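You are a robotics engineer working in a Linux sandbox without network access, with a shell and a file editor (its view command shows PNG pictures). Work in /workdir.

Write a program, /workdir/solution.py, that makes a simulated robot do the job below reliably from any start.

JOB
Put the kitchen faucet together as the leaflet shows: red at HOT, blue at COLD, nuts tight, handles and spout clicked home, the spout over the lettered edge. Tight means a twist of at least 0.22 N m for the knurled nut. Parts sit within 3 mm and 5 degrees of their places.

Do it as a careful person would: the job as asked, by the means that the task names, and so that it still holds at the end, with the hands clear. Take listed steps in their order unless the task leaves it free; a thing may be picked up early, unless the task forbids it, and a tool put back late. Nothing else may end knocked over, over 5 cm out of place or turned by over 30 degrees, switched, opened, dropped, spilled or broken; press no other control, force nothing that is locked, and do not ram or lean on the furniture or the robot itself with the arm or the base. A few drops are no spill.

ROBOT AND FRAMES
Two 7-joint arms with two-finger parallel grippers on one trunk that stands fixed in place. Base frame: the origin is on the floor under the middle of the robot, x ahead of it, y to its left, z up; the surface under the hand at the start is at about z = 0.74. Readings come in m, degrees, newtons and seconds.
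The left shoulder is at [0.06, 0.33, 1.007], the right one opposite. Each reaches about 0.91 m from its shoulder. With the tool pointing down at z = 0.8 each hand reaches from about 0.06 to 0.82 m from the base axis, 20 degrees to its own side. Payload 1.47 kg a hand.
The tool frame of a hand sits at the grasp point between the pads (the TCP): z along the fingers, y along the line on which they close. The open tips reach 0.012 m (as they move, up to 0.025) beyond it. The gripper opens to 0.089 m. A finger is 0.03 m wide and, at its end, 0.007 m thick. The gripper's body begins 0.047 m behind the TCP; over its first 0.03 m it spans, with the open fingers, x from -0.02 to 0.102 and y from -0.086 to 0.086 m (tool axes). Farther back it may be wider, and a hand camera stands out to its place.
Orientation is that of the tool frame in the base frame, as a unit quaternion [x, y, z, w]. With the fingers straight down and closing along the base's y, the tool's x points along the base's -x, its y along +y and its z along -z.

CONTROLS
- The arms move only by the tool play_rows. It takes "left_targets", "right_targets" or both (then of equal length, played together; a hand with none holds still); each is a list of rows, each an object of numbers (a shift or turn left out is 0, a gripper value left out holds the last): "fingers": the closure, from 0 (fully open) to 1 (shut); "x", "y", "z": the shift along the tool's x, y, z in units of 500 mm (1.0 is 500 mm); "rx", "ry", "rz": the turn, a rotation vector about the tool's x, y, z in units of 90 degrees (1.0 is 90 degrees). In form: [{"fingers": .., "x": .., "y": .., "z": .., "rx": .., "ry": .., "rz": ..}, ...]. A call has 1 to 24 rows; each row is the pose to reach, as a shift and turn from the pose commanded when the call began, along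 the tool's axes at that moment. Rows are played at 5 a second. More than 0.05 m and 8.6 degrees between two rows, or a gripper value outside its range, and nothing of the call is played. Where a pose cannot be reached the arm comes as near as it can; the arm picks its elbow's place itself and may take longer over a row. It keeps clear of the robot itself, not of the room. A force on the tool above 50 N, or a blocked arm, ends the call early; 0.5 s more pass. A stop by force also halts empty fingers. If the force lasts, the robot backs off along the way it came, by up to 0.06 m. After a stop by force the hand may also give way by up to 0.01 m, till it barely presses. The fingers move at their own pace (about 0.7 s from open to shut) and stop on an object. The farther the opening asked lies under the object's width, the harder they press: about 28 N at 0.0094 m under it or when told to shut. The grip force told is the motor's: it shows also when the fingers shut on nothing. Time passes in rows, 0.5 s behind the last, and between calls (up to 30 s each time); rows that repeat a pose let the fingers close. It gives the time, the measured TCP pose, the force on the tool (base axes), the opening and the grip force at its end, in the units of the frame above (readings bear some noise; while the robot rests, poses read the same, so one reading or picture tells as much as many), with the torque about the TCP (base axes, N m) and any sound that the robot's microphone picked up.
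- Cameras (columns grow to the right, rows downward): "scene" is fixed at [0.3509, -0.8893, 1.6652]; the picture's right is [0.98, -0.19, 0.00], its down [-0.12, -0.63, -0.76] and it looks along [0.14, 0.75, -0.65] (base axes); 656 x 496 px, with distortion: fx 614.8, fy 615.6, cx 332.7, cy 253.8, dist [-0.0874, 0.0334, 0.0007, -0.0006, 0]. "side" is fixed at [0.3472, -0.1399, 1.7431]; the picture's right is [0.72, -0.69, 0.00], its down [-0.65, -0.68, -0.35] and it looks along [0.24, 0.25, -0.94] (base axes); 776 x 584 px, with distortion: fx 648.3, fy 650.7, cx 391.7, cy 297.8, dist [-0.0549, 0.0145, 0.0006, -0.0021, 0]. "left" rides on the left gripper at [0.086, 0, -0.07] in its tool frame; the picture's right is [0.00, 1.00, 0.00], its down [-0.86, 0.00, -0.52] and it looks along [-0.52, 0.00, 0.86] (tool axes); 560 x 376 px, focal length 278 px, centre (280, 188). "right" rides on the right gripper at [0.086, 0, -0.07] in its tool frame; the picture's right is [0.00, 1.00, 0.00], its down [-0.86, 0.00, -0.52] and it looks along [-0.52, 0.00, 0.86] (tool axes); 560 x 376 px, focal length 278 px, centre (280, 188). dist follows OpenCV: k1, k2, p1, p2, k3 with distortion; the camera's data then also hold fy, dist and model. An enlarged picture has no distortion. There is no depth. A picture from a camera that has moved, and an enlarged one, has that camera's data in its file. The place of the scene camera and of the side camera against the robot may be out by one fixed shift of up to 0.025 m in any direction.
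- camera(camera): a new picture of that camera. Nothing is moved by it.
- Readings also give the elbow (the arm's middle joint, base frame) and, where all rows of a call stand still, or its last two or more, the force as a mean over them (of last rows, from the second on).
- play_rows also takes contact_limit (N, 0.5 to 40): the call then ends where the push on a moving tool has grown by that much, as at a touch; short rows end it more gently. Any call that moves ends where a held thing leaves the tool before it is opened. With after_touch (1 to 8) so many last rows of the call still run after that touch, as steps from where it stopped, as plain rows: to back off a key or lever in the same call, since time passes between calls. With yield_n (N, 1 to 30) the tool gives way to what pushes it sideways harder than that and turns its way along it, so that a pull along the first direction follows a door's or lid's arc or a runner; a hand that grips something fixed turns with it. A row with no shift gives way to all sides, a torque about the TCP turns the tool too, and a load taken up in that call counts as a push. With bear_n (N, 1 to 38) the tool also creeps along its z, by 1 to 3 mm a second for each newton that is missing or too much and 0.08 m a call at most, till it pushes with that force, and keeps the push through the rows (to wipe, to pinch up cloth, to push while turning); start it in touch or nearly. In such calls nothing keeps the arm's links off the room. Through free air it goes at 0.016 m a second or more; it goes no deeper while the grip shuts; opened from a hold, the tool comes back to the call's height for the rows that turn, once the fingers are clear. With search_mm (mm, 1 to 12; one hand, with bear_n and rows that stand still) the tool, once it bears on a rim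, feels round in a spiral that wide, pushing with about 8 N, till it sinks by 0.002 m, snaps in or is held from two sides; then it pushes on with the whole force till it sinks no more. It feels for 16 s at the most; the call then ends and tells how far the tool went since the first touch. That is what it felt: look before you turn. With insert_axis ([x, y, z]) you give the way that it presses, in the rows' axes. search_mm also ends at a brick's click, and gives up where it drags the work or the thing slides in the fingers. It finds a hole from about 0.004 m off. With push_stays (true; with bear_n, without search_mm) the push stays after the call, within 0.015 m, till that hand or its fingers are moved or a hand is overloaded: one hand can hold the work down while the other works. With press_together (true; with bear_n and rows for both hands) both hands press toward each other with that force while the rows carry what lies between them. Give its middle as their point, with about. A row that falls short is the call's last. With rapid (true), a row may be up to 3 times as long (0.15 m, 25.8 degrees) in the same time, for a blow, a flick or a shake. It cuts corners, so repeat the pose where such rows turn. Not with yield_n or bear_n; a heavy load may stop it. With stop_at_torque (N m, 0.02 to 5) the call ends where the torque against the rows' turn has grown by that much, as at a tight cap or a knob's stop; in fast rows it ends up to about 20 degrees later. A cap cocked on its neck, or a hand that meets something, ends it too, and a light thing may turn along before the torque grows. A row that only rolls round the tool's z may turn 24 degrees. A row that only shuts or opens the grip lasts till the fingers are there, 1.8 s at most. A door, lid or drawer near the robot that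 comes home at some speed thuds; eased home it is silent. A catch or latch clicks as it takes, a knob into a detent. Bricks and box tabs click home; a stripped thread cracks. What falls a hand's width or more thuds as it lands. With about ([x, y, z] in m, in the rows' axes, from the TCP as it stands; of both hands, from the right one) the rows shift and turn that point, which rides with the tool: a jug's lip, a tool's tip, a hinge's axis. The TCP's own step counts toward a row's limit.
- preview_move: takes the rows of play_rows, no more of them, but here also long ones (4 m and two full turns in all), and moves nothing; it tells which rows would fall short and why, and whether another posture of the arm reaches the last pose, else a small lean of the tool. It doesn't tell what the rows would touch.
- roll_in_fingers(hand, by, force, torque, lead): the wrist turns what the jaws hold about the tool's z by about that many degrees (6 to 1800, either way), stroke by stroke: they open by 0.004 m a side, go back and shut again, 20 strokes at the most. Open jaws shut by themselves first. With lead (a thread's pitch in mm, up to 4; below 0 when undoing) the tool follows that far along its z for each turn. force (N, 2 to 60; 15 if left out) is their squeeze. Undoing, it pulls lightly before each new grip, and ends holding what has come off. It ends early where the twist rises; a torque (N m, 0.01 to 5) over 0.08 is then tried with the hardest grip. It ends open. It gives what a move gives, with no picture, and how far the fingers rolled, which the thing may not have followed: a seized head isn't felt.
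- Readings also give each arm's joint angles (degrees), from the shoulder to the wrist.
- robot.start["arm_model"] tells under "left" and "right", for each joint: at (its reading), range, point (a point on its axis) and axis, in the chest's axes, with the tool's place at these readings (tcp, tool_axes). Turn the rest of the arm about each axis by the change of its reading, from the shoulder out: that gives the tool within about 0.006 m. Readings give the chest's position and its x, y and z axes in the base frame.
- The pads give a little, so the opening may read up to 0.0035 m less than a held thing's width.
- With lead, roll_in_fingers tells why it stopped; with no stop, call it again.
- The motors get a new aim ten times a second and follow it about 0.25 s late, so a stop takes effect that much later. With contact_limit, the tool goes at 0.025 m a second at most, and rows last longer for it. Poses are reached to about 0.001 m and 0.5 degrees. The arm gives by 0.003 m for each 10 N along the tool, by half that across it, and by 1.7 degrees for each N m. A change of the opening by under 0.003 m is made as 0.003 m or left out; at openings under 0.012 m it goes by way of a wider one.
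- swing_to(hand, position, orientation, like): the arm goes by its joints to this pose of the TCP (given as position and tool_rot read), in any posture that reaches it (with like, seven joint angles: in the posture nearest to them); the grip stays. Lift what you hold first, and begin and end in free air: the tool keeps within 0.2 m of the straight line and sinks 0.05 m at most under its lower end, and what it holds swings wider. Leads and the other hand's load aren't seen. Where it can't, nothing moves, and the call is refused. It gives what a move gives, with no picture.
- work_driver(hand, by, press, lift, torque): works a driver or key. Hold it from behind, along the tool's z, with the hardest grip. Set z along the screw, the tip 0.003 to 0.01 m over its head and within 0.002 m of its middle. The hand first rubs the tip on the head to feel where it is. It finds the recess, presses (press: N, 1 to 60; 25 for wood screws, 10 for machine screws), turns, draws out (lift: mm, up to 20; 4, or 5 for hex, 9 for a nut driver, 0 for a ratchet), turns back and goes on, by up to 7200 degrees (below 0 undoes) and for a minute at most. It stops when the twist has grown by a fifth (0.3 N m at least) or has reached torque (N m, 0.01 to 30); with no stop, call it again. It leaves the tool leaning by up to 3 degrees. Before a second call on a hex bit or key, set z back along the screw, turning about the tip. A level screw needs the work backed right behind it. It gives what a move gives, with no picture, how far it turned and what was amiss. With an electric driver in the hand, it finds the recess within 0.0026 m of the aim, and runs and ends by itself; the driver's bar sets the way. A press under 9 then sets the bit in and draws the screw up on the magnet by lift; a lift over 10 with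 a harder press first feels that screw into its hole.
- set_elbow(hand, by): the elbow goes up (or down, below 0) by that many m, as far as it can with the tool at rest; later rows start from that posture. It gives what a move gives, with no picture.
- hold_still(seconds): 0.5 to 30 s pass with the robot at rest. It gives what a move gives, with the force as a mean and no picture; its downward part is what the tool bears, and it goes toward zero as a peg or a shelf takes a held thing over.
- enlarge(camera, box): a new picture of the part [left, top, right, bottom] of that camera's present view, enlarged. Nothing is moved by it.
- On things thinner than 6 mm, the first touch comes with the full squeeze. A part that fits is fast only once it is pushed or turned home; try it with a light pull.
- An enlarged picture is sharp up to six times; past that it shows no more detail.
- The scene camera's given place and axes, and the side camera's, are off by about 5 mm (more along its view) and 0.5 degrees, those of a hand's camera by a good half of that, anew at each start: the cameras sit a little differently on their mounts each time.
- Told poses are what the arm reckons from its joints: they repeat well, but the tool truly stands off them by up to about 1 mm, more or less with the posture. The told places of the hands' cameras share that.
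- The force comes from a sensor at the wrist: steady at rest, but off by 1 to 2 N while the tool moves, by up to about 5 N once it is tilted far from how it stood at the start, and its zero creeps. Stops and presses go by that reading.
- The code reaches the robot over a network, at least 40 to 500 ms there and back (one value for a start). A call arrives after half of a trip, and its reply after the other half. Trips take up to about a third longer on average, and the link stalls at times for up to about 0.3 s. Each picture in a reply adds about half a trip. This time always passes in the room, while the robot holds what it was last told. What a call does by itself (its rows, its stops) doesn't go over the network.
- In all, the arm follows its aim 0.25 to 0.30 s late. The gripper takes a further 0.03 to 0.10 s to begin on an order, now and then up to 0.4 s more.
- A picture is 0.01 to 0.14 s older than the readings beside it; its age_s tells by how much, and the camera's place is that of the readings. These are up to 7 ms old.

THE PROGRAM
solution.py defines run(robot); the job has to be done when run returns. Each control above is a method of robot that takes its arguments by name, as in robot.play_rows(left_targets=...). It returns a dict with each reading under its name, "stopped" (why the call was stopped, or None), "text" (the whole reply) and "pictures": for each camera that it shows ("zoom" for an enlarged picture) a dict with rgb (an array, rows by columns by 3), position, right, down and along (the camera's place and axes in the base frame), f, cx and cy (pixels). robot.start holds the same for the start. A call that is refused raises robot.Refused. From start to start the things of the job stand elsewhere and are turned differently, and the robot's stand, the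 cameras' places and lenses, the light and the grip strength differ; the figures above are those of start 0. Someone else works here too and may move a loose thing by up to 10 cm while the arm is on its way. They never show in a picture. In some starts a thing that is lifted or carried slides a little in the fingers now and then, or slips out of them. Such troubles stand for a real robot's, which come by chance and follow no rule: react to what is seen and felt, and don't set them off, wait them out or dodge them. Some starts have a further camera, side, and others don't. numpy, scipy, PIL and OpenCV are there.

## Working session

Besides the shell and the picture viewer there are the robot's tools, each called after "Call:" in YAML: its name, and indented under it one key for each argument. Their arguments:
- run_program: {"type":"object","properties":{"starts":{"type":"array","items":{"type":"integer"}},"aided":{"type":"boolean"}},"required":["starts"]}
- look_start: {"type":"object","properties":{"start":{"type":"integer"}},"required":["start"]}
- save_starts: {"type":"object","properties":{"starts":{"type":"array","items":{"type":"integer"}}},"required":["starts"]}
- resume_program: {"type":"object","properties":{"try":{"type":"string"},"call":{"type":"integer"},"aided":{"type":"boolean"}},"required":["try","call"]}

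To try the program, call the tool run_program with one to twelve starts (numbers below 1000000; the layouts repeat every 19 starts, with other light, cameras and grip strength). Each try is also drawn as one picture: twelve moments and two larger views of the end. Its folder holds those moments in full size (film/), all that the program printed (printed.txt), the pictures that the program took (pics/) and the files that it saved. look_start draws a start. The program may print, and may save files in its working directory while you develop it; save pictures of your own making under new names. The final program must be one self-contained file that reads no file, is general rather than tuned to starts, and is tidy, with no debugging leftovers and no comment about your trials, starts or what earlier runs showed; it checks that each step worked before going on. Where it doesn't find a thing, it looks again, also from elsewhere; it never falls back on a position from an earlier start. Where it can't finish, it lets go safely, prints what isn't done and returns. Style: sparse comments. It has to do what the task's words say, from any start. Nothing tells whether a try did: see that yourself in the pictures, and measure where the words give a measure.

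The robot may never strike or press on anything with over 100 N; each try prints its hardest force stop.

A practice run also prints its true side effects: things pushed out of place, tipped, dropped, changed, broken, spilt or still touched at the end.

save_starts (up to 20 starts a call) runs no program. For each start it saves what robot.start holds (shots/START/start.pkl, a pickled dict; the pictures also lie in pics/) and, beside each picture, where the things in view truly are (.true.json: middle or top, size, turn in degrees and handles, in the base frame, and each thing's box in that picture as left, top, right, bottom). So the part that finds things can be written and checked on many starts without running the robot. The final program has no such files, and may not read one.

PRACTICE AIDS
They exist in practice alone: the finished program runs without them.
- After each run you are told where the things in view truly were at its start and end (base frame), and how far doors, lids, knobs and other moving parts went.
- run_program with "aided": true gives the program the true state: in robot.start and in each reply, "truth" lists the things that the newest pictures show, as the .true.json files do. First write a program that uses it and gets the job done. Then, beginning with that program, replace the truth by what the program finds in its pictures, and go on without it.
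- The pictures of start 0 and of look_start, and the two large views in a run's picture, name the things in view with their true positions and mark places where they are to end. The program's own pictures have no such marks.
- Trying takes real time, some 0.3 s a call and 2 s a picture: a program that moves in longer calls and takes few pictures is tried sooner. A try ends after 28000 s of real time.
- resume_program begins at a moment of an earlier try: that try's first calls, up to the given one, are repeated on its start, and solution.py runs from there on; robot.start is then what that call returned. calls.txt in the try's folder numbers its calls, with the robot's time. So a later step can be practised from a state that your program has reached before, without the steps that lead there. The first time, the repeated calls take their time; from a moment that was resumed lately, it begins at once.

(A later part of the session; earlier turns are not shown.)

```bash
cd /workdir && cat src/c_shapes.py src/d_vision.py
```

```text
# ---------------------------------------------------------------- shapes
# A piece has a signed distance and edge samples: point, tangent and, for the outline of a
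# round surface, its signed radius. Pieces are given in millimetres.

def line_edges(a, b, radius=0.0, step=2.5 * MM):
    a, b = np.asarray(a, float), np.asarray(b, float)
    count = int(np.clip(np.linalg.norm(b - a) / step, 2, 30))
    points = a + (np.arange(count)[:, None] + 0.5) / count * (b - a)
    return np.vstack([np.hstack([points, np.tile([*unit(b - a), r], (count, 1))])
                      for r in ({radius, -radius})])


def circle_edges(radius, height):
    count = int(np.clip(radius * 2.5 / MM, 14, 40))
    angles = np.arange(count) * 2 * np.pi / count
    cos, sin, zero = np.cos(angles), np.sin(angles), np.zeros(count)
    return np.stack([radius * cos, radius * sin, zero + height, -sin, cos, zero, zero], axis=1)


def place_edges(pose, edges):
    return np.hstack([carry(pose, edges[:, :3]), edges[:, 3:6] @ pose[:3, :3].T, edges[:, 6:]])


def segment_distance(points, starts, ends):
    offset, along = points[:, None] - starts, ends - starts
    share = np.clip(np.einsum("nmi,mi->nm", offset, along) / (along ** 2).sum(1), 0, 1)
    offset -= share[..., None] * along
    return np.sqrt(np.einsum("nmi,nmi->nm", offset, offset).min(1))


class Lathe:
    """A closed profile of (radius, height) turned about an axis."""

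    def __init__(self, profile, at=(0, 0, 0), axis=EZ, bands=()):
        self.profile = np.array(profile, float) * MM
        self.next = np.roll(self.profile, -1, axis=0)
        self.pose = frame(np.array(at) * MM, aligning(EZ, axis))
        edges = [circle_edges(r, z) for r, z in [*self.profile, *(np.array(bands) * MM)] if r > 0]
        edges += [line_edges(EZ * z0, EZ * z1, r0) for (r0, z0), (r1, z1) in zip(self.profile, self.next)
                  if r0 == r1 > 0 and z1 - z0 > 3 * MM]
        self.edges = place_edges(self.pose, np.vstack(edges))

    def distance(self, points):
        local = carry(inverse(self.pose), points)
        flat = np.stack([np.hypot(local[:, 0], local[:, 1]), local[:, 2]], axis=1)
        skin = (self.profile[:, 0] > 0) | (self.next[:, 0] > 0)
        (r0, z0), (r1, z1) = self.profile[skin].T, self.next[skin].T
        r, z = flat[:, :1], flat[:, 1:]
        crossings = ((z0 > z) != (z1 > z)) & (r < r0 + (z - z0) * (r1 - r0) / (z1 - z0 + 1e-12))
        sign = 1 - 2 * (crossings.sum(1) % 2)
        return sign * segment_distance(flat, self.profile[skin], self.next[skin])


class Block:
    """A box between two corners; its upper edges may be rounded."""

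    def __init__(self, low, high, rounding=0.0):
        low, high = np.array(low) * MM, np.array(high) * MM
        self.middle, self.half, self.rounding = (low + high) / 2, abs(high - low) / 2, rounding * MM
        signs = np.array([[-1, -1], [1, -1], [1, 1], [-1, 1], [-1, -1]])
        top = self.middle + (self.half - self.rounding) * np.c_[signs, np.ones(5)]
        foot = self.middle + self.half * np.c_[signs, -np.ones(5)]
        self.corners = np.vstack([top[:4], foot[:4]])
        self.edges = np.vstack([line_edges(top[i], top[i + 1], self.rounding) for i in range(4)]
                               + [line_edges(foot[i], foot[i + 1]) for i in range(4)])

    def distance(self, points):
        beyond = abs(points - self.middle) - self.half + self.rounding
        return np.linalg.norm(np.maximum(beyond, 0), axis=1) + np.minimum(beyond.max(1), 0) - self.rounding


class Pipe:
    """A round tube along a path."""

    def __init__(self, path, radius):
        self.path, self.radius = np.array(path, float) * MM, radius * MM
        self.edges = np.vstack([line_edges(a, b, self.radius, 4 * MM)
                                for a, b in zip(self.path, self.path[1:])])

    def distance(self, points):
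        return segment_distance(points, self.path[:-1], self.path[1:]) - self.radius


class Placed:
    """A shape as a piece of a larger one."""

    def __init__(self, shape, pose):
        self.shape, self.pose, self.edges = shape, pose, place_edges(pose, shape.edges)

    def distance(self, points):
        return self.shape.distance(carry(inverse(self.pose), points))


class Balls:
    """A heap of balls (x, y, z, radius), in metres."""

    def __init__(self, balls):
        self.balls = balls

    def distance(self, points, _=None):
        return (cdist(points, self.balls[:, :3]) - self.balls[:, 3]).min(1, initial=1.0)


class Shape:
    """A rigid union of pieces. Marks are further edges on it, paint lists (point, colour), and
    the sketch is the few edges that a coarse search goes by."""

    def __init__(self, pieces, marks=(), paint=(), sketch=None):
        self.pieces = pieces
        edges = np.vstack([piece.edges for piece in pieces] + list(marks))
        reach = abs(edges[:, 6:]) * np.sqrt(1 - np.minimum(edges[:, 3:6] ** 2, 1))
        self.low, self.high = (edges[:, :3] - reach).min(0), (edges[:, :3] + reach).max(0)
        self.middle = (self.low + self.high) / 2
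        self.edges = edges[(edges[:, 6] != 0) | (self.distance(edges[:, :3]) > -0.4 * MM)]
        self.sketch = self.edges[::max(1, len(self.edges) // 80)] if sketch is None else sketch
        self.paint = np.array([point for point, _ in paint], float).reshape(-1, 3) * MM
        self.colours = np.array([colour for _, colour in paint], int)
        across = unit(np.cross(self.edges[:, 3:6], [0.3, 0.9, 0.2])) * self.edges[:, 6:]
        self.skin = np.vstack([self.edges[:, :3] + across,
                               self.edges[:, :3] + np.cross(self.edges[:, 3:6], across)])[::3]

    def distance(self, points, within=0.02):
        """Signed distance; beyond `within` it is only a lower bound."""
        result = np.linalg.norm(np.maximum(abs(points - self.middle) - (self.high - self.low) / 2, 0), axis=1)
        near = result <= within
        if near.any():
            result[near] = np.min([piece.distance(points[near]) for piece in self.pieces], axis=0)
        return result


def outline(corners):
    corners = np.array(corners, float) * MM
    return np.vstack([line_edges(a, b) for a, b in zip(corners, np.roll(corners, -1, axis=0))])


def hole_edges(radius, at):
    return place_edges(frame(np.array(at) * MM), circle_edges(radius * MM, 0))


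RED, BLUE, BRASS, DARK = range(4)

# The body's frame: on the table under the middle post, x away from the lettering, y toward HOT.
SPAN, SLAB_TOP, POST_TOP = 101.6, 50, 90
POST = [(10.5, 60), (15, 60), (15, 88.7), (13.7, POST_TOP), (11.7, POST_TOP), (10.5, 88.8)]
BODY = Shape(
    [Block((-64.5, -160, 22), (54, 160, SLAB_TOP), 1), Block((-17.5, -118, SLAB_TOP), (17.5, 118, 60), 1.5)]
    + [Lathe(POST, (0, y, 0)) for y in (SPAN, 0, -SPAN)],
    [outline([(x, y + dy, SLAB_TOP) for x, dy in ((-59, -27), (-35, -27), (-35, 27), (-59, 27))])
     for y in (102, -102)],
    [((x, side * y, SLAB_TOP), colour) for side, colour in ((1, RED), (-1, BLUE))
     for x in (-54, -40) for y in (81, 102, 123)] + [((0, y, 60), BRASS) for y in (-70, -35, 35, 70)])
HOLDER = Shape([Block((-30, -24, 0), (30, 24, 25.5))], [hole_edges(10.2, (0, 0, 25.5))])
RACK = Shape([Block((-65, -22, 0), (65, 22, 12))], [hole_edges(10.6, (x, 0, 12)) for x in (-40, 40)])
PLATE = Shape([Block((-27, -130, 0), (27, 130, 16), 2)],
              [hole_edges(16.4, (0, y, 16)) for y in (SPAN, 0, -SPAN)])
NUT = Shape([Lathe([(15, 0), (21, 0), (21, 18), (19.2, 19.7), (6.3, 19.7), (6.3, 15.5), (15, 15.5)])],
            paint=[((0, 0, 18), DARK)])
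COLLAR = Shape([Lathe([(16.2, 0), (20.4, 0), (20.4, 22.5), (19.4, 23.5), (16.2, 23.5)])])


def cartridge_shape(colour):
    profile = [(0, 0), (9, 0), (10, 1), (10, 28), (14, 28), (14, 30.5), (5, 30.5), (5, 55), (3.8, 56), (0, 56)]
    return Shape([Lathe(profile, bands=[(10, 4), (10, 7)])],
                 paint=[((0, 0, z), colour) for z in (14, 22)] + [((0, 0, z), BRASS) for z in (46, 52)])


def handle_shape(colour):
    hub = [(5.3, 0), (15, 0), (15, 12), (11, 16), (11, 30.5), (9.5, 32.5), (8.3, 32.5), (8.3, 34),
           (0, 34), (0, 18), (5.3, 18)]
    spoke = [(0, 9), (5, 9), (5, 26.5), (3.5, 28), (0, 28)]
    return Shape([Lathe(hub)] + [Lathe(spoke, (0, 0, 25), axis) for axis in (EX, EY, -EX, -EY)],
                 paint=[((x, y, 34), colour) for x in (-3, 3) for y in (-3, 3)])


# The spout's frame: at the end of its plug, z up the shank, the outlet toward -x.
TUBE, BEND, BEND_HEIGHT = 9, 50, 136


def on_bend(degrees):
    angle = np.radians(degrees)
    return np.array([BEND * (np.cos(angle) - 1), 0, BEND_HEIGHT + BEND * np.sin(angle)])


SPINE = np.array([*((0, 0, z) for z in (45, 70, 95, 120)), *map(on_bend, range(0, 181, 10)),
                  (-2 * BEND, 0, 125), (-2 * BEND, 0, 112)]) * MM
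SPOUT = Shape(
    [Lathe([(0, 0), (9, 0), (10, 1), (10, 28), (19.5, 28), (19.5, 33), (14.5, 38), (0, 38)],
           bands=[(10, 7), (10, 9.3), (10, 15), (10, 17.3)]),
     Pipe([(0, 0, 39), *map(on_bend, range(0, 181, 15)), (-2 * BEND, 0, 121)], TUBE),
     Lathe([(0, 0), (10.5, 0), (10.5, 18), (0, 18)], (-2 * BEND, 0, 103))],
    paint=[((0, 0, z), BRASS) for z in (4, 12, 21)],
    sketch=np.c_[(SPINE[1:] + SPINE[:-1]) / 2, unit(np.diff(SPINE, axis=0))])


# ---------------------------------------------------------------- pictures

class View:
    """A picture with its camera; `free` is how far it sees before the robot is in the way."""

    def __init__(self, picture, hand=None, mount=np.eye(4)):
        self.rgb, self.f, self.hand = picture["rgb"], float(picture["f"]), hand
        self.centre = np.array([picture["cx"], picture["cy"]]) - 0.5
        axes = np.stack([picture["right"], picture["down"], picture["along"]], axis=1)
        self.told = frame(picture["position"], Rotation.from_matrix(axes).as_matrix())
        self.free = np.pad(np.full(np.array(self.rgb.shape[:2]) - 6, 9, np.float32), 3)
        self.clear = (self.free > 1).astype(np.uint8)
        self.levels = {}
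        self.set_mount(mount)

    def set_mount(self, mount):
        self.pose = self.told @ mount
        self.eye = self.pose[:3, 3]

    def project(self, points):
        local = (points - self.eye) @ self.pose[:3, :3]
        depth = np.maximum(local[..., 2], 1e-3)
        return self.centre + self.f * local[..., :2] / depth[..., None], depth

    def rays(self, pixels):
        return np.c_[(pixels - self.centre) / self.f, np.ones(len(pixels))] @ self.pose[:3, :3].T

    def shows(self, points):
        pixels, depth = self.project(points)
        return depth < sample(self.free, pixels, cv2.INTER_NEAREST)

    def hide(self, balls):
        pixels, depth = self.project(balls[:, :3])
        for k in np.argsort(-depth):
            if depth[k] > balls[k, 3] and abs(pixels[k]).max() < 1e4:
                radius = (balls[k, 3] + 1.5 * MM) * self.f / depth[k]
                cv2.circle(self.free, pixels[k].astype(int).tolist(), int(radius), float(depth[k]), -1)
        self.clear = (self.free > 1).astype(np.uint8)

    def level(self, k):
        """The picture, halved k times."""
        if k not in self.levels:
            self.levels[k] = (cv2.pyrDown(self.level(k - 1) if k > 1 else self.rgb) if k
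                              else cv2.GaussianBlur(self.rgb, (0, 0), 0.6))
        return self.levels[k]

    def contour(self, edges):
        return edges[:, :3] + edges[:, 6:] * unit(np.cross(edges[:, 3:6], self.eye - edges[:, :3]))


def sample(image, pixels, how=cv2.INTER_LINEAR):
    grid = np.clip(pixels, -1e4, 1e4).astype(np.float32).reshape(-1, 2)
    count = len(grid)
    grid = np.vstack([grid, np.zeros((512 - count % 512, 2), np.float32)]).reshape(-1, 512, 2)
    values = cv2.remap(image, grid, None, how)
    return values.reshape(-1, *image.shape[2:])[:count].reshape(pixels.shape[:-1] + image.shape[2:])


def distance_to(solids, points, within=0.02):
    result = np.full(len(points), 1.0)
    for shape, pose in solids:
        result = np.minimum(result, shape.distance(carry(inverse(pose), points), within))
    return result


SIGHT_STEPS = np.r_[0.8, 1.6, 2.6, 4, 6, 8.5, 11.5, np.arange(15, 90, 5.0)] * MM


def in_sight(view, points, solids):
    seen = view.shows(points)
    steps = points[seen, None] + SIGHT_STEPS[:, None] * unit(view.eye - points[seen])[:, None]
    depth = distance_to(solids, steps.reshape(-1, 3), 0).reshape(-1, len(SIGHT_STEPS))
    seen[seen] = depth.min(1) > -0.25 * MM
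    return seen


def edge_candidates(view, edges, spread):
    """For each sample: the picture's edges across it, as offsets in metres and weights."""
    points = view.contour(edges)
    pixels, depth = view.project(points)
    along = unit(view.project(points + 1e-4 * edges[:, 3:6])[0] - pixels)
    normals = np.stack([-along[:, 1], along[:, 0]], axis=1)
    normals[((pixels - view.project(edges[:, :3])[0]) * normals).sum(1) < 0] *= -1
    scale = view.f / depth
    k = int(np.clip(np.floor(np.log2(min(spread, 2.5 * MM) * np.median(scale) / 1.6)), 0, 3))
    per_metre = np.median(scale) / 2 ** k
    reach = int(np.ceil((3 * spread + 4 * MM) * per_metre)) + 2
    steps = np.arange(-reach, reach + 1.0)
    spots = pixels[:, None] / 2 ** k + steps[:, None] * normals[:, None]
    strips = [sample(view.level(k), spots + tap * along[:, None]).astype(np.float32) for tap in (-1.5, 0, 1.5)]
    profile = sum(strips) / 3
    across = (((profile[:, 2:] - profile[:, :-2]) / 2) ** 2).mean(2)
    askew = (((strips[2] - strips[0])[:, 1:-1] / 3) ** 2).mean(2)
    strength = np.sqrt(across)
    before, here, after = strength[:, :-2], strength[:, 1:-1], strength[:, 2:]
    peak = (here >= before) & (here > after)
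    shift = np.where(peak, 0.5 * (before - after) / np.minimum(before - 2 * here + after, -1e-6), 0)
    weights = peak * (np.maximum(across - 5 * askew, 0) / (across + FAINT ** 2))[:, 1:-1]
    # Highlights run inside a shiny tube; its outline is the edge with none close outside it.
    outer = np.zeros_like(weights)
    for by in range(2, int(OUTER * MM * per_metre) + 1):
        outer[:, :-by] = np.maximum(outer[:, :-by], weights[:, by:])
    weights *= 1 - 0.9 * outer * (abs(edges[:, 6:]) > 3 * MM)
    return pixels, normals / scale[:, None], (steps[2:-2] + shift) * 2 ** k / scale[:, None], weights


FAINT, OUTER = 1.8, 5


def fit_edges(build, slack, views, solids, spreads):
    """Moves the edges build(x, view) onto those of the pictures; slack is the prior on x.

    Returns x and the support: how much more edge lies on the samples than beside them.
    """
    size = len(slack)
    x, support, firmness = np.zeros(size), 0.0, np.diag((MM / np.array(slack, float)) ** 2)
    sight = {}
    for spread in np.array(spreads) * MM:
        found = []
        for view in views:
            edges = build(x, view)
            if view not in sight or spread > MM:
                sight[view] = in_sight(view, view.contour(edges), solids(x, view)) & (
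                    np.linalg.norm(np.cross(edges[:, 3:6], unit(view.eye - edges[:, :3])), axis=1) > 0.25)
            seen = sight[view]
            if seen.sum() < 8:
                continue
            pixels, normals, offsets, weights = edge_candidates(view, edges[seen], spread)
            slopes = [((view.project(view.contour(build(x + step, view)[seen]))[0] - pixels) * normals).sum(1) / 0.1
                      for step in np.eye(size) * 0.1]
            beside = sum((weights * np.exp(-0.5 * ((offsets - by) / spread) ** 2)).max(1) / 2
                         for by in (-2.5 * MM, 2.5 * MM))
            order = np.argsort(-weights * np.exp(-0.1 * (offsets / spread) ** 2), axis=1)[:, :3]
            found.append((np.reshape(slopes, (size, len(pixels))).T, np.take_along_axis(offsets, order, 1),
                          np.take_along_axis(weights, order, 1), beside))
        if not found:
            return x, 0.0
        slopes, offsets, weights, beside = (np.concatenate(part) for part in zip(*found))
        step = np.zeros(size)
        for _ in range(8):
            share = weights * np.exp(-0.5 * ((offsets - (slopes @ step)[:, None]) / spread) ** 2)
            trust = share.sum(1) + 1e-9
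            target = (share * offsets).sum(1) / trust
            weighted = slopes.T * (trust / (trust + 0.3))
            step = np.linalg.solve(weighted @ slopes + firmness, weighted @ target - firmness @ x)
        x, support = x + step, float((share.max(1) - beside).sum() / (len(share) + 20))
    return x, support


# Slack along x, y, z in millimetres and about them in degrees.
LYING, LEVEL, LOOSE = (20, 20, 0, 0, 0, 20), (20, 20, 20, 0, 0, 20), (20,) * 6
FINE = (2, 1.2, 0.7, 0.5)


def fit(shape, pose, views, slack=LOOSE, spreads=FINE, others=(), pivot=None):
    """Fits a shape's pose to the pictures; returns it with its support. The slack is along the pivot's axes."""
    free = np.flatnonzero(slack)
    pivot = frame(carry(pose, shape.middle)) if pivot is None else pivot
    rest = inverse(pivot) @ pose
    cache = {}

    def moved(x):
        change = np.zeros(6)
        change[free] = x
        return pivot @ frame(change[:3] * MM, turn(change[3:])) @ rest

    def build(x, _):
        if x.tobytes() not in cache:
            cache[x.tobytes()] = place_edges(moved(x), shape.edges)
        return cache[x.tobytes()]

    x, support = fit_edges(build, np.array(slack)[free], views,
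                           lambda x, _: [(shape, moved(x)), *others], spreads)
    return moved(x), support


def calibrate(views):
    """How the two hand cameras truly sit, and the points in space of features that views share."""
    sift = cv2.SIFT_create(1500, contrastThreshold=0.02)
    features = []
    for view in views:
        points, marks = sift.detectAndCompute(cv2.cvtColor(view.rgb, cv2.COLOR_RGB2GRAY), view.clear)
        pixels = np.array([point.pt for point in points]) - 0.25
        features.append((np.c_[(pixels - view.centre) / view.f, np.ones(len(pixels))], marks))
    pairs = []
    for i, j in combinations(range(len(views)), 2):
        (rays_a, marks_a), (rays_b, marks_b) = features[i], features[j]
        likeness = unit(marks_a) @ unit(marks_b).T
        second, best = np.partition(likeness, -2, axis=1)[:, -2:].T
        pairs += [(i, j, rays_a[k], rays_b[likeness[k].argmax()])
                  for k in np.flatnonzero(1 - best < 0.62 * (1 - second))]
    if len(pairs) < 100:
        raise Trouble("too few features to calibrate the hand cameras")
    first, second, rays_a, rays_b = map(np.array, zip(*pairs))
    told = np.array([view.told for view in views])
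    hands = [list(SIDES).index(view.hand) for view in views]

    def mounts(x):
        return np.array([frame(part[:3] * MM, turn(part[3:])) for part in x.reshape(2, 6)])

    def meet(x):
        poses = told @ mounts(x)[hands]
        a = np.einsum("nij,nj->ni", poses[first, :3, :3], rays_a)
        b = np.einsum("nij,nj->ni", poses[second, :3, :3], rays_b)
        base, normal = poses[second, :3, 3] - poses[first, :3, 3], np.cross(a, b)
        square = (normal ** 2).sum(1)
        s, t = ((np.cross(base, ray) * normal).sum(1) / square for ray in (b, a))
        miss = (base * normal).sum(1) / np.sqrt(square) / np.hypot(s, t) * 556
        return miss, poses[first, :3, 3] + a * s[:, None], np.minimum(s, t)

    x = np.zeros(12)
    miss, points, depth = meet(x)
    good = (abs(miss) < 25) & (depth > 0.1) & (depth < 0.7) & (points[:, 2] > TABLE - 0.05)
    for scale in (4, 1.2, 0.5):
        x = least_squares(lambda x: np.r_[meet(x)[0][good], x * np.tile([0.1, 0.1, 0.1, 1, 1, 1], 2)], x,
                          loss="cauchy", f_scale=scale).x
    miss, points, _ = meet(x)
    return dict(zip(SIDES, mounts(x))), points[good & (abs(miss) < 1)]


def refit_mounts(mounts, body, views):
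    """Refines the cameras' mounts with the faucet body, whose height is known, as the target."""
    def change(x, hand):
        part = x[6 * list(SIDES).index(hand):][:6]
        return frame(part[:3] * MM, turn(part[3:]))

    def placed(x, view):
        moved = body @ frame([x[12] * MM, x[13] * MM, 0], turn(EZ * x[14]))
        return view.pose @ inverse(view.pose @ change(x, view.hand)) @ moved

    x, _ = fit_edges(lambda x, view: place_edges(placed(x, view), BODY.edges),
                     [0.5, 0.5, 2, 0.05, 0.05, 0.05] * 2 + [9] * 3, views,
                     lambda x, view: [(BODY, placed(x, view))], (2, 1.2, 0.7, 0.5, 0.4))
    return {hand: mounts[hand] @ change(x, hand) for hand in SIDES}


def coloured_areas(view):
    """Warm and cool colour that is wider than any part, in the picture halved twice."""
    logs = np.log(view.level(2) + 10.0)
    cool = logs[..., 2] - logs[..., 0]
    cool -= np.median(np.r_[cool[abs(cool) < 0.3], 0])
    size = int(0.034 * view.f / 4 / max(view.eye[2] - TABLE - 0.03, 0.1)) | 1
    disc = cv2.getStructuringElement(cv2.MORPH_ELLIPSE, (size, size))
    return [cv2.morphologyEx(cv2.medianBlur(np.uint8(sign * cool > 0.28), 5), cv2.MORPH_OPEN, disc)
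            for sign in (-1, 1)]


def colour_shares(rgb):
    logs = np.log(rgb + 6.0)
    warm, cool = logs[..., 0] - logs[..., 1], logs[..., 2] - logs[..., 1]
    return np.clip(np.stack([np.minimum((warm - 0.5) / 0.25, (cool + 0.5) / 0.2), (cool - 0.25) / 0.2,
                             np.minimum((-cool - 0.42) / 0.15, (0.62 - warm) / 0.1),
                             (40 - rgb.max(-1)) / 15], axis=-1), 0, 1)


def tint(shape, pose, views):
    """How much of each colour the pictures show at a shape's red or blue paint."""
    points = carry(pose, shape.paint[shape.colours <= BLUE])
    seen = [sample(view.level(0), view.project(points)[0])[view.shows(points)] for view in views]
    return colour_shares(np.vstack(seen).astype(float)).sum(0) / (sum(map(len, seen)) + 1e-9)


def picture_features(view, blur, known):
    """Edge direction (as a doubled angle), business and colours, blurred by that many pixels."""
    k = int(np.clip(np.floor(np.log2(blur / 1.5)), 0, 3))
    image = view.level(k).astype(np.float32)
    gx, gy = (cv2.Scharr(image, -1, *d, scale=1 / 32) for d in ((1, 0), (0, 1)))
    xx, xy, yy = (gx * gx).mean(2), (gx * gy).mean(2), (gy * gy).mean(2)
    edges = np.dstack([yy - xx, -2 * xy, xx + yy]) / (xx + yy + 3.0 ** 2)[..., None]
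    maps = np.dstack([edges, colour_shares(image), np.ones_like(xx)]) * view.clear[::2 ** k, ::2 ** k, None]
    if known:
        wide = cv2.resize(cv2.dilate(sum(coloured_areas(view)), None, iterations=2), xx.shape[::-1])
        maps[wide > 0] *= np.float32([0] * 7 + [0.3])
        explained = np.zeros(xx.shape, np.uint8)
        for shape, pose in known:
            for piece in shape.pieces if shape is not SPOUT else ():
                pixels, depth = view.project(view.contour(place_edges(pose, piece.edges)))
                if (depth > 0.05).any():
                    cv2.fillConvexPoly(explained, cv2.convexHull((pixels[depth > 0.05] / 2 ** k).astype(np.int32)), 1)
        maps[cv2.dilate(explained, None) > 0] *= np.float32([0.6] * 3 + [0.1] * 4 + [0.6])
    return cv2.GaussianBlur(maps, (0, 0), blur / 2 ** k), k


PAIRS = np.array([(0, 0), (1, 1), (2, 2), (0, 1), (0, 2), (1, 2)]).T


class Evidence:
    """What the pictures say about edges and colours, gathered in a grid of cells."""

    def __init__(self, views, low, high, step, known=()):
        self.low, self.step = np.array(low, float), step
        self.size = np.ceil((np.array(high) - low) / step).astype(int) + 1
        self.places = (self.low + step * np.indices(self.size).reshape(3, -1).T).astype(np.float32)
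        cells, most = np.zeros((len(self.places), 12), np.float32), np.zeros(len(self.places), np.float32)
        for view in views:
            maps, k = picture_features(view, 0.6 * step * view.f / max(view.eye[2] - TABLE - 0.03, 0.2), known)
            halves = [np.ascontiguousarray(maps[..., i:i + 4]) for i in (0, 4)]
            right, down, along = view.pose[:3, :3].T.astype(np.float32)
            for first in range(0, len(cells), 60000):
                pixels = view.project(self.places[first:first + 60000])[0].astype(np.float32)
                seen = np.flatnonzero(((pixels > 0) & (pixels < view.clear.shape[::-1])).all(1))
                found = np.hstack([sample(half, pixels[seen] / 2 ** k) for half in halves])
                slant = ((pixels[seen] - view.centre) / view.f).astype(np.float32)
                u, v = right - slant[:, :1] * along, down - slant[:, 1:] * along
                a, b = found[:, :1] * u + found[:, 1:2] * v, found[:, 1:2] * u - found[:, :1] * v
                cells[first + seen] += np.hstack([a[:, PAIRS[0]] * u[:, PAIRS[1]] + b[:, PAIRS[0]] * v[:, PAIRS[1]],
                                                  found[:, 2:]])
                most[first + seen] = np.maximum(most[first + seen], found[:, 3 + BRASS])
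        self.brass = cells[:, 7 + BRASS] - most
        cells /= cells[:, 11:] + 0.25 * len(views)
        cells[distance_to(known, self.places, 0.002) < 0] = 0
        self.grain, self.busy, self.colours = cells[:, :6].copy(), cells[:, 6].copy(), cells[:, 7:11].copy()

    def cell(self, points):
        index = np.rint((points - self.low) / self.step).astype(np.int32)
        inside = ((index >= 0) & (index < self.size)).all(-1)
        return (index[..., 0] * self.size[1] + index[..., 1]) * self.size[2] + index[..., 2], inside

    def scores(self, shape, rotations, places):
        """How well the shape fits at each rotation and place (one place each)."""
        result = [np.zeros(0)]
        for first in range(0, len(places), 4000):
            spins, at = rotations[first:first + 4000].transpose(0, 2, 1), places[first:first + 4000, None]
            cells, inside = self.cell(at + shape.sketch[:, :3] @ spins)
            tangents = (shape.sketch[:, 3:6] @ spins).astype(np.float32)
            wanted = tangents[..., PAIRS[0]] * tangents[..., PAIRS[1]] * np.float32([1, 1, 1, 2, 2, 2])
            score = (np.einsum("nmc,nmc->nm", self.grain[cells * inside], wanted) * inside).mean(1)
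            if len(shape.paint):
                cells, inside = self.cell(at + shape.paint @ spins)
                score += 0.25 * (self.colours[cells * inside, shape.colours] * inside).mean(1)
            result.append(score)
        return np.concatenate(result)

    def search(self, shape, rotations, places, slack, count):
        """The best distinct poses near the given ones."""
        scores = self.scores(shape, rotations, places)
        order = np.argsort(-scores)[:20000]
        scores, rotations, places = scores[order], rotations[order], places[order]
        middles, found = places + rotations @ shape.middle, []
        while len(found) < 3 * count and scores.max(initial=-1) > -1:
            best = scores.argmax()
            rotation, middle = rotations[best], middles[best]
            alike = rotations[:, :, 2] @ rotation[:, 2] > 0.8
            scores[alike & (np.linalg.norm(middles - middle, axis=1) < 0.015)] = -1
            for share in (1, 0.7, 0.5, 0.3, 0.2):
                change = RANDOM.normal(size=(250, 6)) * slack * share * (np.arange(250) > 0)[:, None]
                spins = Rotation.from_rotvec(change[:, 3:], degrees=True).as_matrix() @ rotation
                tried = self.scores(shape, spins, middle + change[:, :3] * MM - spins @ shape.middle)
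                rotation, middle = spins[tried.argmax()], middle + change[tried.argmax(), :3] * MM
            found.append((tried.max(), frame(middle - rotation @ shape.middle, rotation)))
        poses = []
        for _, pose in sorted(found, key=lambda entry: -entry[0]):
            if all(gap(pose, other)[0] > 0.008 or angle_between(pose[:3, 2], other[:3, 2]) > 10 for other in poses):
                poses.append(pose)
        return poses[:count]

    def brass_spots(self, count):
        """Where two or more pictures agree on brass that nothing known explains."""
        brass = self.brass * (self.busy > 0)
        for _ in range(count):
            spot = self.places[brass.argmax()]
            brass[np.linalg.norm(self.places - spot, axis=1) < 0.02] = 0
            yield spot

    def strands(self, count):
        """The cells that most look like a piece of tube, with its direction."""
        tensors = np.zeros((len(self.grain), 3, 3))
        tensors[:, PAIRS[1], PAIRS[0]] = self.grain
        strengths, directions = np.linalg.eigh(tensors)
        best = np.argsort(-strengths[:, 2])[:count]
        return self.places[best], directions[best, :, 2]


def each_with_each(rotations, places):
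    return np.repeat(rotations, len(places), axis=0), np.tile(places, (len(rotations), 1))


def yaws(angles):
    return np.array([turn(EZ * angle) for angle in angles])


def floor_grid(low, high, step):
    xs, ys = np.meshgrid(np.arange(low[0], high[0], step), np.arange(low[1], high[1], step))
    return np.c_[xs.ravel(), ys.ravel(), np.full(xs.size, TABLE)]
```

```bash
cd /workdir && cat src/e_parts.py src/f_bench.py
```

```text
# ---------------------------------------------------------------- parts

ROUND = range(0, 360, 15)
LOW_GRIPS = [((0, 0, 42), (0, 0, 66), 18, ROUND, 0)]


class Part:
    """A loose part and where it is or, if it is lost, where it was last.

    Its seat is given in the body's frame. It comes straight down from `lift` above, turned by one
    of `turns`, and slides freely to `tight` above. A grip is the two ends of a line of contact,
    the width there, the turns of the jaws about that line and a cost. Leans are the ways in which
    it can rest on the table.
    """

    def __init__(self, name, shape, seat, lift, tight, turns, grips, leans, colour=None):
        self.name, self.shape, self.turns, self.grips, self.colour = name, shape, turns, grips, colour
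        self.seat, self.lift, self.tight = frame(np.array(seat) * MM), lift * MM, tight * MM
        self.leans = leans
        self.size = float(np.linalg.norm(shape.high - shape.low)) / 2
        self.pose, self.lost, self.fast, self.done = None, True, False, False
        self.failed = []

    @property
    def middle(self):
        return carry(self.pose, self.shape.middle)

    def nearest_turn(self, goal, pose):
        """The goal, turned about its axis as the part's symmetry allows, to lie nearest the pose."""
        if self.turns is ROUND:
            return frame(goal[:3, 3], aligning(pose[:3, 2], goal[:3, 2]) @ pose[:3, :3])
        return min((goal @ spun(EZ * angle) for angle in self.turns), key=lambda each: gap(each, pose)[1])


def make_parts():
    """The parts in the order in which they go on."""
    sides = (("hot", SPAN, RED), ("cold", -SPAN, BLUE))
    upright, flipped, sideways = np.eye(3), turn(EX * 180), turn(EX * 90)
    plate_grips = [((0, y - 20, 8), (0, y + 20, 8), 54, (0, 180), abs(y) / 20) for y in (-20, 0, 20)]
    stem_grips = [((0, 0, 33), (0, 0, 55), 10, ROUND, 0), ((0, 0, 8), (0, 0, 27), 20, ROUND, 3)]
    cross_grips = [((0, 0, 21), (0, 0, 29), 43.5, range(45, 360, 90), 0),
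                   ((0, 0, 21), (0, 0, 29), 56, range(0, 360, 90), 2)]
    tube_grips = [((0, 0, z - 14), (0, 0, z + 14), 18, ROUND, abs(z - 110) / 50) for z in (58, 75, 92, 107, 122)]
    tube_grips += [(on_bend(a - 14), on_bend(a + 14), 19, ROUND, 0.6 + a / 120) for a in range(15, 170, 25)]
    handle_leans = [upright] + [turn(EX * a) @ turn(EZ * b) for a in (74, 168) for b in range(45, 360, 90)]
    return [
        Part("deck plate", PLATE, (0, 0, SLAB_TOP), 52, 0, (0, 180), plate_grips, [upright, turn(EY * 90), flipped]),
        *(Part(f"{side} cartridge", cartridge_shape(colour), (0, y, 62), 38, 24, ROUND, stem_grips,
               [upright, turn(EX * 81.6)], colour) for side, y, colour in sides),
        *(Part(f"{side} nut", NUT, (0, y, 77), 49, 6, ROUND, [((0, 0, 2), (0, 0, 18), 42, ROUND, 0)],
               [upright, sideways, flipped]) for side, y, _ in sides),
        *(Part(f"{side} handle", handle_shape(colour), (0, y, 100), 27, 1, range(0, 360, 90), cross_grips,
               handle_leans, colour) for side, y, colour in sides),
        Part("collar", COLLAR, (0, 0, 66), 34, 0, ROUND, [((0, 0, 3), (0, 0, 22), 40.8, ROUND, 0)],
             [upright, sideways]),
        Part("spout", SPOUT, (0, 0, 62), 38, 1, (0,), tube_grips, [turn(EX * 94), turn(EX * -94)])]


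# ---------------------------------------------------------------- finding

SURE = 0.11


def resting(shape, rotation, place):
    """The pose with that rotation whose lowest point lies at the height of the place."""
    middle = rotation @ shape.middle
    return frame(place - [middle[0], middle[1], (shape.skin @ rotation[2]).min()], rotation)


def find_body(views, low, high):
    evidence = Evidence(views, low, high, 0.008)
    proposals = each_with_each(yaws(range(0, 360, 6)), floor_grid(low, high, 0.012))
    return evidence.search(BODY, *proposals, (6, 6, 0, 0, 0, 3), 1)[0]


def find_leaflet(points, solids):
    """The leaning plane on which most of the unexplained features lie, as a solid."""
    points = points[(points[:, 2] > TABLE + 0.01) & (distance_to(solids, points) > 0.01)]
    best = points[:0]
    for _ in range(300 if len(points) > 40 else 0):
        a, b, c = RANDOM.choice(points, 3, replace=False)
        normal = unit(np.cross(b - a, c - a))
        close = points[abs((points - a) @ normal) < 2 * MM]
        if 0 < abs(normal[2]) < 0.9 and len(close) > len(best):
            best = close
    if len(best) < 40:
        return []
    centre = best.mean(0)
    normal = np.linalg.svd(best - centre, full_matrices=False)[2][2]
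    normal *= np.sign(normal[2])
    across = unit(np.cross(EZ, normal))
    up = np.cross(normal, across)
    pose = frame(centre - up * (centre[2] - TABLE) / up[2], np.stack([across, up, normal], axis=1))
    left, right = np.percentile((best - centre) @ across, [0.5, 99.5]) / MM
    return [(Shape([Block((left - 35, 0, -150), (right + 35, 330, 4))]), pose)]


def find_cloth(views, low, high):
    """Wide things of a colour that is not wood's, as balls on the table."""
    cells = floor_grid(low, high, 0.015) + 0.02 * EZ
    seen, coloured = np.zeros((2, len(cells)))
    for view in views:
        mask = coloured_areas(view)[1]
        seen += view.shows(cells)
        coloured += view.shows(cells) * sample(mask, view.project(cells)[0] / 4, cv2.INTER_NEAREST)
    cells = cells[(seen > 1) & (coloured > 0.75 * seen)]
    return Balls(np.c_[cells, np.full(len(cells), 0.018)])


def propose_spout(evidence):
    """Poses that start from the brass plug, then poses that start from the bend."""
    rotations = Rotation.random(30000, 0).as_matrix()
    for spot in evidence.brass_spots(4):
        yield from evidence.search(SPOUT, rotations, spot - rotations @ (0.014 * EZ), (4,) * 6, 3)
    places, directions = evidence.strands(15000)
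    places, directions = np.vstack([places, places]), np.vstack([directions, -directions])
    across = unit(np.cross(directions, EZ + 0.01 * EX))
    bases = np.stack([directions, across, np.cross(directions, across)], axis=2)
    rotations = np.concatenate([bases @ turn(EX * angle) for angle in ROUND])
    places = np.tile(places, (len(ROUND), 1)) - rotations @ on_bend(90) * MM
    lowest = (places[:, 2:] + rotations[:, 2] @ np.vstack([0.01 * EZ, SPINE[::4]]).T).min(1) - TABLE
    likely = (lowest > -0.015) & (lowest < 0.08)
    yield from evidence.search(SPOUT, rotations[likely], places[likely], (5, 5, 5, 6, 6, 6), 10)


def propose(part, evidence, fallen):
    """Poses worth a closer fit: upright on the table, or any that a fall may have left."""
    shape, long = part.shape, part.shape is PLATE
    spins = yaws(range(0, 180, 4) if long else (0,) if part.turns is ROUND else (0, 30, 60))
    floor = floor_grid(evidence.low, evidence.places[-1], 0.006 if long else 0.003)
    floor = floor[evidence.busy[evidence.cell(floor + shape.middle)[0]] > (0.01 if long else 0.03)]
    poses = evidence.search(shape, *each_with_each(spins, floor), (2, 4 if long else 2, 0, 0, 0, 2 if long else 10), 5)
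    if fallen:
        count = 400000
        rests = np.array([resting(shape, lean, np.zeros(3)) for lean in part.leans])
        rests = rests[RANDOM.integers(len(rests), size=count)]
        raised = RANDOM.random((count, 1)) < 0.5
        angles = np.c_[RANDOM.normal(size=(count, 2)) * 10 * raised, RANDOM.uniform(0, 360, count)]
        spins = Rotation.from_euler("xyz", angles, degrees=True).as_matrix()
        places = RANDOM.choice(floor, count) + raised * RANDOM.uniform(0, 0.1, (count, 1)) * EZ
        places += np.einsum("nij,nj->ni", spins, rests[:, :3, 3])
        poses += evidence.search(shape, spins @ rests[:, :3, :3], places, (2, 2, 2, 6, 6, 6), 10)
    return poses


def fit_spout(pose, views, others):
    """A free fit from several starts, as a tube's edges repeat."""
    best = fit(SPOUT, pose, views, spreads=(5, 4, 3, *FINE), others=others)
    if best[1] > 0.07:
        for step in (*np.eye(3), *-np.eye(3)):
            other = fit(SPOUT, best[0] @ frame(step * 8 * MM), views, spreads=(4, 3, *FINE), others=others)
            best = max(best, other, key=lambda each: each[1])
    return best


def find_spout(views, low, high, solids):
    for pose in propose_spout(Evidence(views, low, (*high[:2], TABLE + 0.27), 0.007, solids)):
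        pose, support = fit_spout(pose, views, solids)
        if support > SURE + 0.04:
            return pose
    return None


def find_parts(parts, views, low, high, solids, fallen=False):
    """Gives each of the parts the pose that the pictures support best, if there is one."""
    small, solids, found = [part for part in parts if part.shape is not SPOUT], list(solids), []
    if small:
        evidence = Evidence(views, low, (*high[:2], TABLE + (0.15 if fallen else 0.06)), 0.003, solids)
    for part in small:
        for pose in propose(part, evidence, fallen):
            pose, support = fit(part.shape, pose, views, LYING if pose[2, 2] > 0.99999 else LOOSE, others=solids)
            if support > SURE and has_colour(part, pose, views):
                found.append((support, part, pose))
    for support, part, pose in sorted(found, key=lambda entry: -entry[0]):
        sunk = distance_to(solids, carry(pose, part.shape.skin)) < -1.5 * MM
        taken = any(np.linalg.norm(carry(pose, part.shape.middle) - carry(at, shape.middle)) < 0.012
                    for shape, at in solids if shape is not SPOUT)
        if part.lost and sunk.mean() < 0.1 and not taken:
            part.pose, part.lost = pose, False
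            solids.append((part.shape, pose))
    for part in parts:
        pose = None if part in small else find_spout(views, low, high, solids)
        if pose is not None:
            part.pose, part.lost = pose, False


def fit_on_axis(part, pose, views, others, rises=(0,)):
    """Fits the turn of a part that stands on or in something, from several starts."""
    starts = product(rises, (0, -6, 6, -12, 12) if part.shape is SPOUT else (0,))
    fits = [fit(part.shape, frame(pose[:3, 3] + rise * EZ, turn(EZ * yaw) @ pose[:3, :3]), views,
                (0, 0, 0, 0, 0, 20), (3, *FINE), others, frame(pose[:3, 3])) for rise, yaw in starts]
    return max(fits, key=lambda each: each[1])


def has_colour(part, pose, views):
    if part.colour is None or pose[2, 2] < 0.5 and part.turns is not ROUND:
        return True
    shares = tint(part.shape, pose, views)
    return shares[part.colour] > max(0.15, 2 * shares[1 - part.colour])


# ---------------------------------------------------------------- the bench

# The camera's place from the middle of the work (ahead, outward, up) with the hand's yaw and pitch.
SURVEY = [(-0.14, 0.22, 0.33, 18, -3), (-0.22, 0.04, 0.35, 25, -8), (-0.06, 0.05, 0.35, 105, -12),
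          (0.06, 0.12, 0.34, 165, -22), (0.06, 0.28, 0.30, 220, -18), (-0.08, 0.34, 0.32, 285, 0)]
WORKSPACE = np.array([0.35, -0.45, TABLE]), np.array([0.95, 0.45, TABLE + 0.1])


def room(balls, solids, table=True):
    """The least clearance of the balls; it is exact up to 0.02 m."""
    clear = (distance_to(solids, balls[:, :3], balls[:, 3] + 0.02) - balls[:, 3]).min()
    return min(clear, (balls[:, 2] - balls[:, 3]).min() - TABLE) if table else clear


def skin_balls(shape, pose):
    points = carry(pose, shape.skin[::max(1, len(shape.skin) // 200)])
    return np.c_[points, np.zeros(len(points))]


class Bench:
    """The two arms and what is known of the table: where things are and how to get round them."""

    def __init__(self, robot):
        self.robot, self.readings = robot, dict(robot.start)
        self.arms = [Arm(robot, self.readings, name) for name in SIDES]
        self.parts = make_parts()
        self.body = self.holder = self.rack = self.known_table = None
        self.fixed, self.cloth = [], Balls(np.zeros((0, 4)))

    def other(self, arm):
        return self.arms[arm is self.arms[0]]

    def solids(self, *without):
        return self.fixed + [(part.shape, part.pose) for part in self.parts if not (part.lost or part in without)]

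    def obstacles(self, *without):
        """The solids, the cloth, and the space in which a lost part may be."""
        unsure = [(Shape([Block((-220, -220, 0), (220, 220, 100 + 1.3 * part.size / MM))]),
                   frame([*part.middle[:2], TABLE])) for part in self.parts if part.lost and part.pose is not None]
        return self.solids(*without) + unsure + [(self.cloth, np.eye(4))]

    def route(self, arm, goal, width):
        """Postures to go through, as low as a clear way allows."""
        start, end = arm.read("joint angles"), arm.solve(goal)
        if end is None:
            raise Trouble(f"the {arm.name} hand cannot reach where it should go")
        obstacles = self.obstacles(arm.load) + [(Balls(self.other(arm).balls()), np.eye(4))]

        def clearance(joints):
            pose = arm.forward(joints)[0]
            balls = [hand_balls(pose, width), arm.link_balls(joints)]
            if arm.load:
                balls.append(skin_balls(arm.load.shape, pose @ arm.held))
            return room(np.vstack(balls), obstacles), pose[:3, 3]

        ends = [clearance(start), clearance(end)]

        def is_clear(joints):
            clear, place = clearance(joints)
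            return clear > min(0.014, *(at - 0.003 + 0.15 * np.linalg.norm(place - there) for at, there in ends))

        def ways():
            yield []
            for rise in (0, 0.03, 0.06, 0.1, 0.15):
                height = max(arm.aim[2, 3], goal[2, 3]) + rise
                above = [arm.solve(arm.within_reach(shifted(pose, (height - pose[2, 3]) * EZ)))
                         for pose in (arm.aim, goal) if height - pose[2, 3] > 0.005]
                if all(joints is not None for joints in above):
                    yield above
            for _ in range(60):
                above = [arm.solve(arm.within_reach(shifted(backed(pose, RANDOM.uniform(0, 0.08)),
                                                            RANDOM.uniform((-0.08, -0.04, 0), (0.02, 0.04, 0.15)))))
                         for pose in (arm.aim, goal)]
                if all(joints is not None for joints in above):
                    middle = np.mean(above, axis=0) + RANDOM.normal(size=7) * (12, 12, 0, 12, 12, 12, 0)
                    yield [above[0], middle, above[1]]

        for way in ways():
            if all(map(is_clear, arm.sweep([start, *way, end], 0.018))):
                return [start, *way, end]
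        raise Trouble(f"no clear way for the {arm.name} hand")

    def travel(self, arm, goal, width=None):
        """Goes through free air, slowly at both ends; the jaws go to the width on the way, if one is given."""
        postures = arm.sweep(self.route(arm, goal, max(arm.width, width or 0)), 0.005)
        index, poses = -1, []
        while index < len(postures) - 1:
            index += int(np.clip(2 + min(index, len(postures) - index) / 4, 2, 6 if arm.load else 7))
            poses.append(arm.forward(postures[min(index, len(postures) - 1)])[0])
        stopped = arm.follow(poses, width)
        note("travel", arm.name, len(poses), arm.read("joint angles"), arm.solve(goal), gap(arm.pose, goal)[0] / MM)
        if stopped:
            raise Blocked(f"the {arm.name} hand was stopped on its way")
        if gap(arm.pose, goal)[0] > 0.008 or gap(arm.pose, goal)[1] > 3:
            raise Trouble(f"the {arm.name} hand fell short")

    def parked(self, arm):
        return frame((0.3, arm.side * 0.47, 1.05), hand_axes(arm.side * 120))

    def park(self, arm):
        if gap(arm.pose, self.parked(arm))[0] > 0.02:
            self.travel(arm, self.parked(arm), 0)

    def view(self, arm, picture):
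        view = View(picture, arm.name, arm.mount)
        view.hide(np.vstack([hand_balls(arm.pose, arm.width), self.other(arm).balls()]))
        return view

    def enlarged(self, arm, left, top, scale):
        box = [float(value) for value in (left, top, left + 560 * scale, top + 376 * scale)]
        return arm.call("enlarge", camera=arm.name, box=box)["pictures"]["zoom"]

    def look_wide(self, arm):
        """The hand camera's whole view at twice its size."""
        tiles = [[self.enlarged(arm, left, top, 0.5) for left in (0, 280)] for top in (0, 188)]
        rgb = np.vstack([np.hstack([tile["rgb"] for tile in row]) for row in tiles])
        return self.view(arm, {**tiles[0][0], "rgb": rgb})

    def look_at(self, arm, point, radius):
        x, y, depth = carry(inverse(arm.pose @ CAMERA), point)
        scale = float(np.clip(278 * radius / max(depth, 0.01) / 188, 1 / 6, 1))
        corner = 278 * np.array([x, y]) / max(depth, 0.01) + np.array([280, 188]) * (1 - scale)
        return self.view(arm, self.enlarged(arm, *np.clip(corner, 0, np.array([560, 376]) * (1 - scale)), scale))

    def take_vantage(self, arm, points, radius, seen_from, part, slant):
        """Brings a camera where it sees the points of a part well, from another side than before."""
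        other, middle = [(Balls(self.other(arm).balls()), np.eye(4))], np.mean(points, axis=0)
        options = []
        for yaw, off, farther in product(range(0, 360, 15), (-25, -12, 0, 12), (0, 0.07, 0.15, 0.25)):
            rotation = hand_axes(yaw, slant + off - 22)
            eye = middle - (0.14 + min(1.2 * radius, 0.16) + farther) * hand_axes(yaw, slant + off)[:, 2]
            pose = frame(eye - rotation @ CAMERA[:3, 3], rotation)
            if np.linalg.norm(backed(pose, 0.247)[:3, 3] - arm.shoulder) < 0.715:
                sights = np.vstack([np.linspace(point + 0.03 * unit(eye - point), eye, 16) for point in points])
                hidden = distance_to(self.solids(part) + other, sights).reshape(-1, 16).min(1) < 0.008
                alike = max([abs(unit(eye - middle) @ unit(before - middle)) for before in seen_from], default=0)
                if not hidden.all():
                    options.append((3 * (alike ** 2 + hidden.sum()) + 4 * farther + abs(off) / 40
                                    + gap(pose, arm.pose)[0], pose))
        obstacles, tries = self.obstacles() + other, 0
        for _, pose in sorted(options, key=lambda option: option[0]):
            joints = arm.solve(pose, 0.01)
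            if joints is None or tries == 4:
                continue
            if room(np.vstack([hand_balls(pose, 0), arm.link_balls(joints)]) + (0, 0, 0, 0.025), obstacles) > 0.015:
                try:
                    self.travel(arm, pose, 0)
                    return True
                except Trouble:
                    tries += 1
        return False

    def overlook(self, centre):
        views = []
        for arm in self.arms:
            self.park(self.other(arm))
            for ahead, outward, up, yaw, pitch in SURVEY:
                eye = np.array([centre[0] + ahead, centre[1] + arm.side * outward, TABLE + up])
                rotation = hand_axes(heading(eye - arm.shoulder) + arm.side * yaw, pitch)
                try:
                    self.travel(arm, arm.within_reach(frame(eye - rotation @ CAMERA[:3, 3], rotation)), 0)
                except Trouble:
                    continue
                views.append(self.look_wide(arm))
        return views

    def region(self):
        centre = self.body[:3, 3]
        return np.array([WORKSPACE[0][0], centre[1] - 0.44, TABLE]), centre + (0.27, 0.44, 0)

    def survey(self):
        """Finds the body, calibrates the hand cameras on the way, and then finds everything else."""
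        centre = find_body([self.view(arm, self.readings["pictures"][arm.name]) for arm in self.arms],
                           *WORKSPACE)[:3, 3]
        for arm in self.arms:
            arm.swing(self.parked(arm))
        for _ in range(3):
            views = self.overlook(np.clip(centre, (0.55, -0.25, 0), (0.75, 0.25, 1)))
            mounts, points = calibrate(views)
            for view in views:
                view.set_mount(mounts[view.hand])
            body, support = fit(BODY, find_body(views, *WORKSPACE), views, LYING, (5, 4, 3, *FINE))
            if support > SURE and np.linalg.norm(body[:3, 3] - centre) < 0.08:
                break
            centre = body[:3, 3] if support > SURE else RANDOM.uniform(*WORKSPACE)
        if support < SURE:
            raise Trouble("the faucet body was not found")
        mounts = refit_mounts(mounts, body, views)
        for each in self.arms:
            each.mount = mounts[each.name]
        for view in views:
            view.set_mount(mounts[view.hand])
        self.body = fit(BODY, body, views, LYING)[0]
        self.holder, self.rack = (fit(shape, self.body @ frame(at), views, LYING, (4, 3, *FINE))[0]
                                  for shape, at in ((HOLDER, (0.05, -0.225, 0)), (RACK, (0, 0.225, 0))))
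        self.fixed = [(BODY, self.body), (HOLDER, self.holder), (RACK, self.rack)]
        self.fixed += find_leaflet(points, self.fixed)
        low, high = self.region()
        self.cloth = find_cloth(views, low, high)
        find_parts(self.parts, views, low, high, self.fixed)
        self.map_table()

    def map_table(self):
        """The table surely reaches as far as the things that lie on it."""
        points = np.vstack([carry(pose, shape.skin) for shape, pose in self.solids()] + [self.cloth.balls[:, :3]])
        self.known_table = ConvexHull(points[abs(points[:, 2] - TABLE - 0.015) < 0.02, :2]).equations

    def find(self, part):
        """Looks for a lost part near where it was last, and then all over the table."""
        if part.pose is not None:
            near, span, views = np.array([*part.middle[:2], TABLE + 0.03]), 0.16 + part.size, []
            arm = min(self.arms, key=lambda arm: np.linalg.norm(arm.shoulder - near))
            self.park(self.other(arm))
            while len(views) < 4 and self.take_vantage(arm, [near], span, [view.eye for view in views], part, 25):
                views.append(self.look_wide(arm))
            note("search", part, part.pose, 0.0, views)
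            if views and not self.found_in_place(part, views):
                find_parts([part], views, near - (span, span, 0.03), near + span, self.solids(), fallen=True)
        for shift in (0, 0.06):
            if part.lost:
                views = self.overlook(self.body[:3, 3] + RANDOM.uniform(-shift, shift, 3))
                note("overlook", part, part.pose, 0.0, views)
                find_parts([part], views, *self.region(), self.solids(), fallen=True)
        if part.lost:
            raise Hopeless(f"the {part.name} is nowhere to be seen")
        note("found", part, part.pose, 0.0, [])

    def found_in_place(self, part, views):
        """Tries the places where a part is likeliest: where it was, and on its seat."""
        seat = part.nearest_turn(self.body @ part.seat, part.pose)
        starts = [part.pose, seat, shifted(seat, part.tight * EZ)]
        pose, support = max((fit(part.shape, start, views, LOOSE, (4, 3, *FINE), self.solids()) for start in starts),
                            key=lambda each: each[1])
        note("in place", part, pose, support, [])
        if support > SURE + 0.08 and has_colour(part, pose, views):
            part.pose, part.lost = pose, False
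        return not part.lost

    def register(self, view, landmark):
        """Shifts a view so that it shows a fixture where that is known to be."""
        shape, pose = landmark
        others = [(part.shape, part.pose) for part in self.parts if not (part.lost or part.done)]
        seen, support = fit(shape, pose, [view], (3, 3, 0, 0, 0, 0), others=others, pivot=view.pose)
        note("register", view.hand, (seen - pose)[:3, 3] / MM, support)
        if support > 0.07 and gap(seen, pose)[0] < 0.005:
            view.set_mount(inverse(view.told) @ shifted(view.pose, pose[:3, 3] - seen[:3, 3]))
        return view
```

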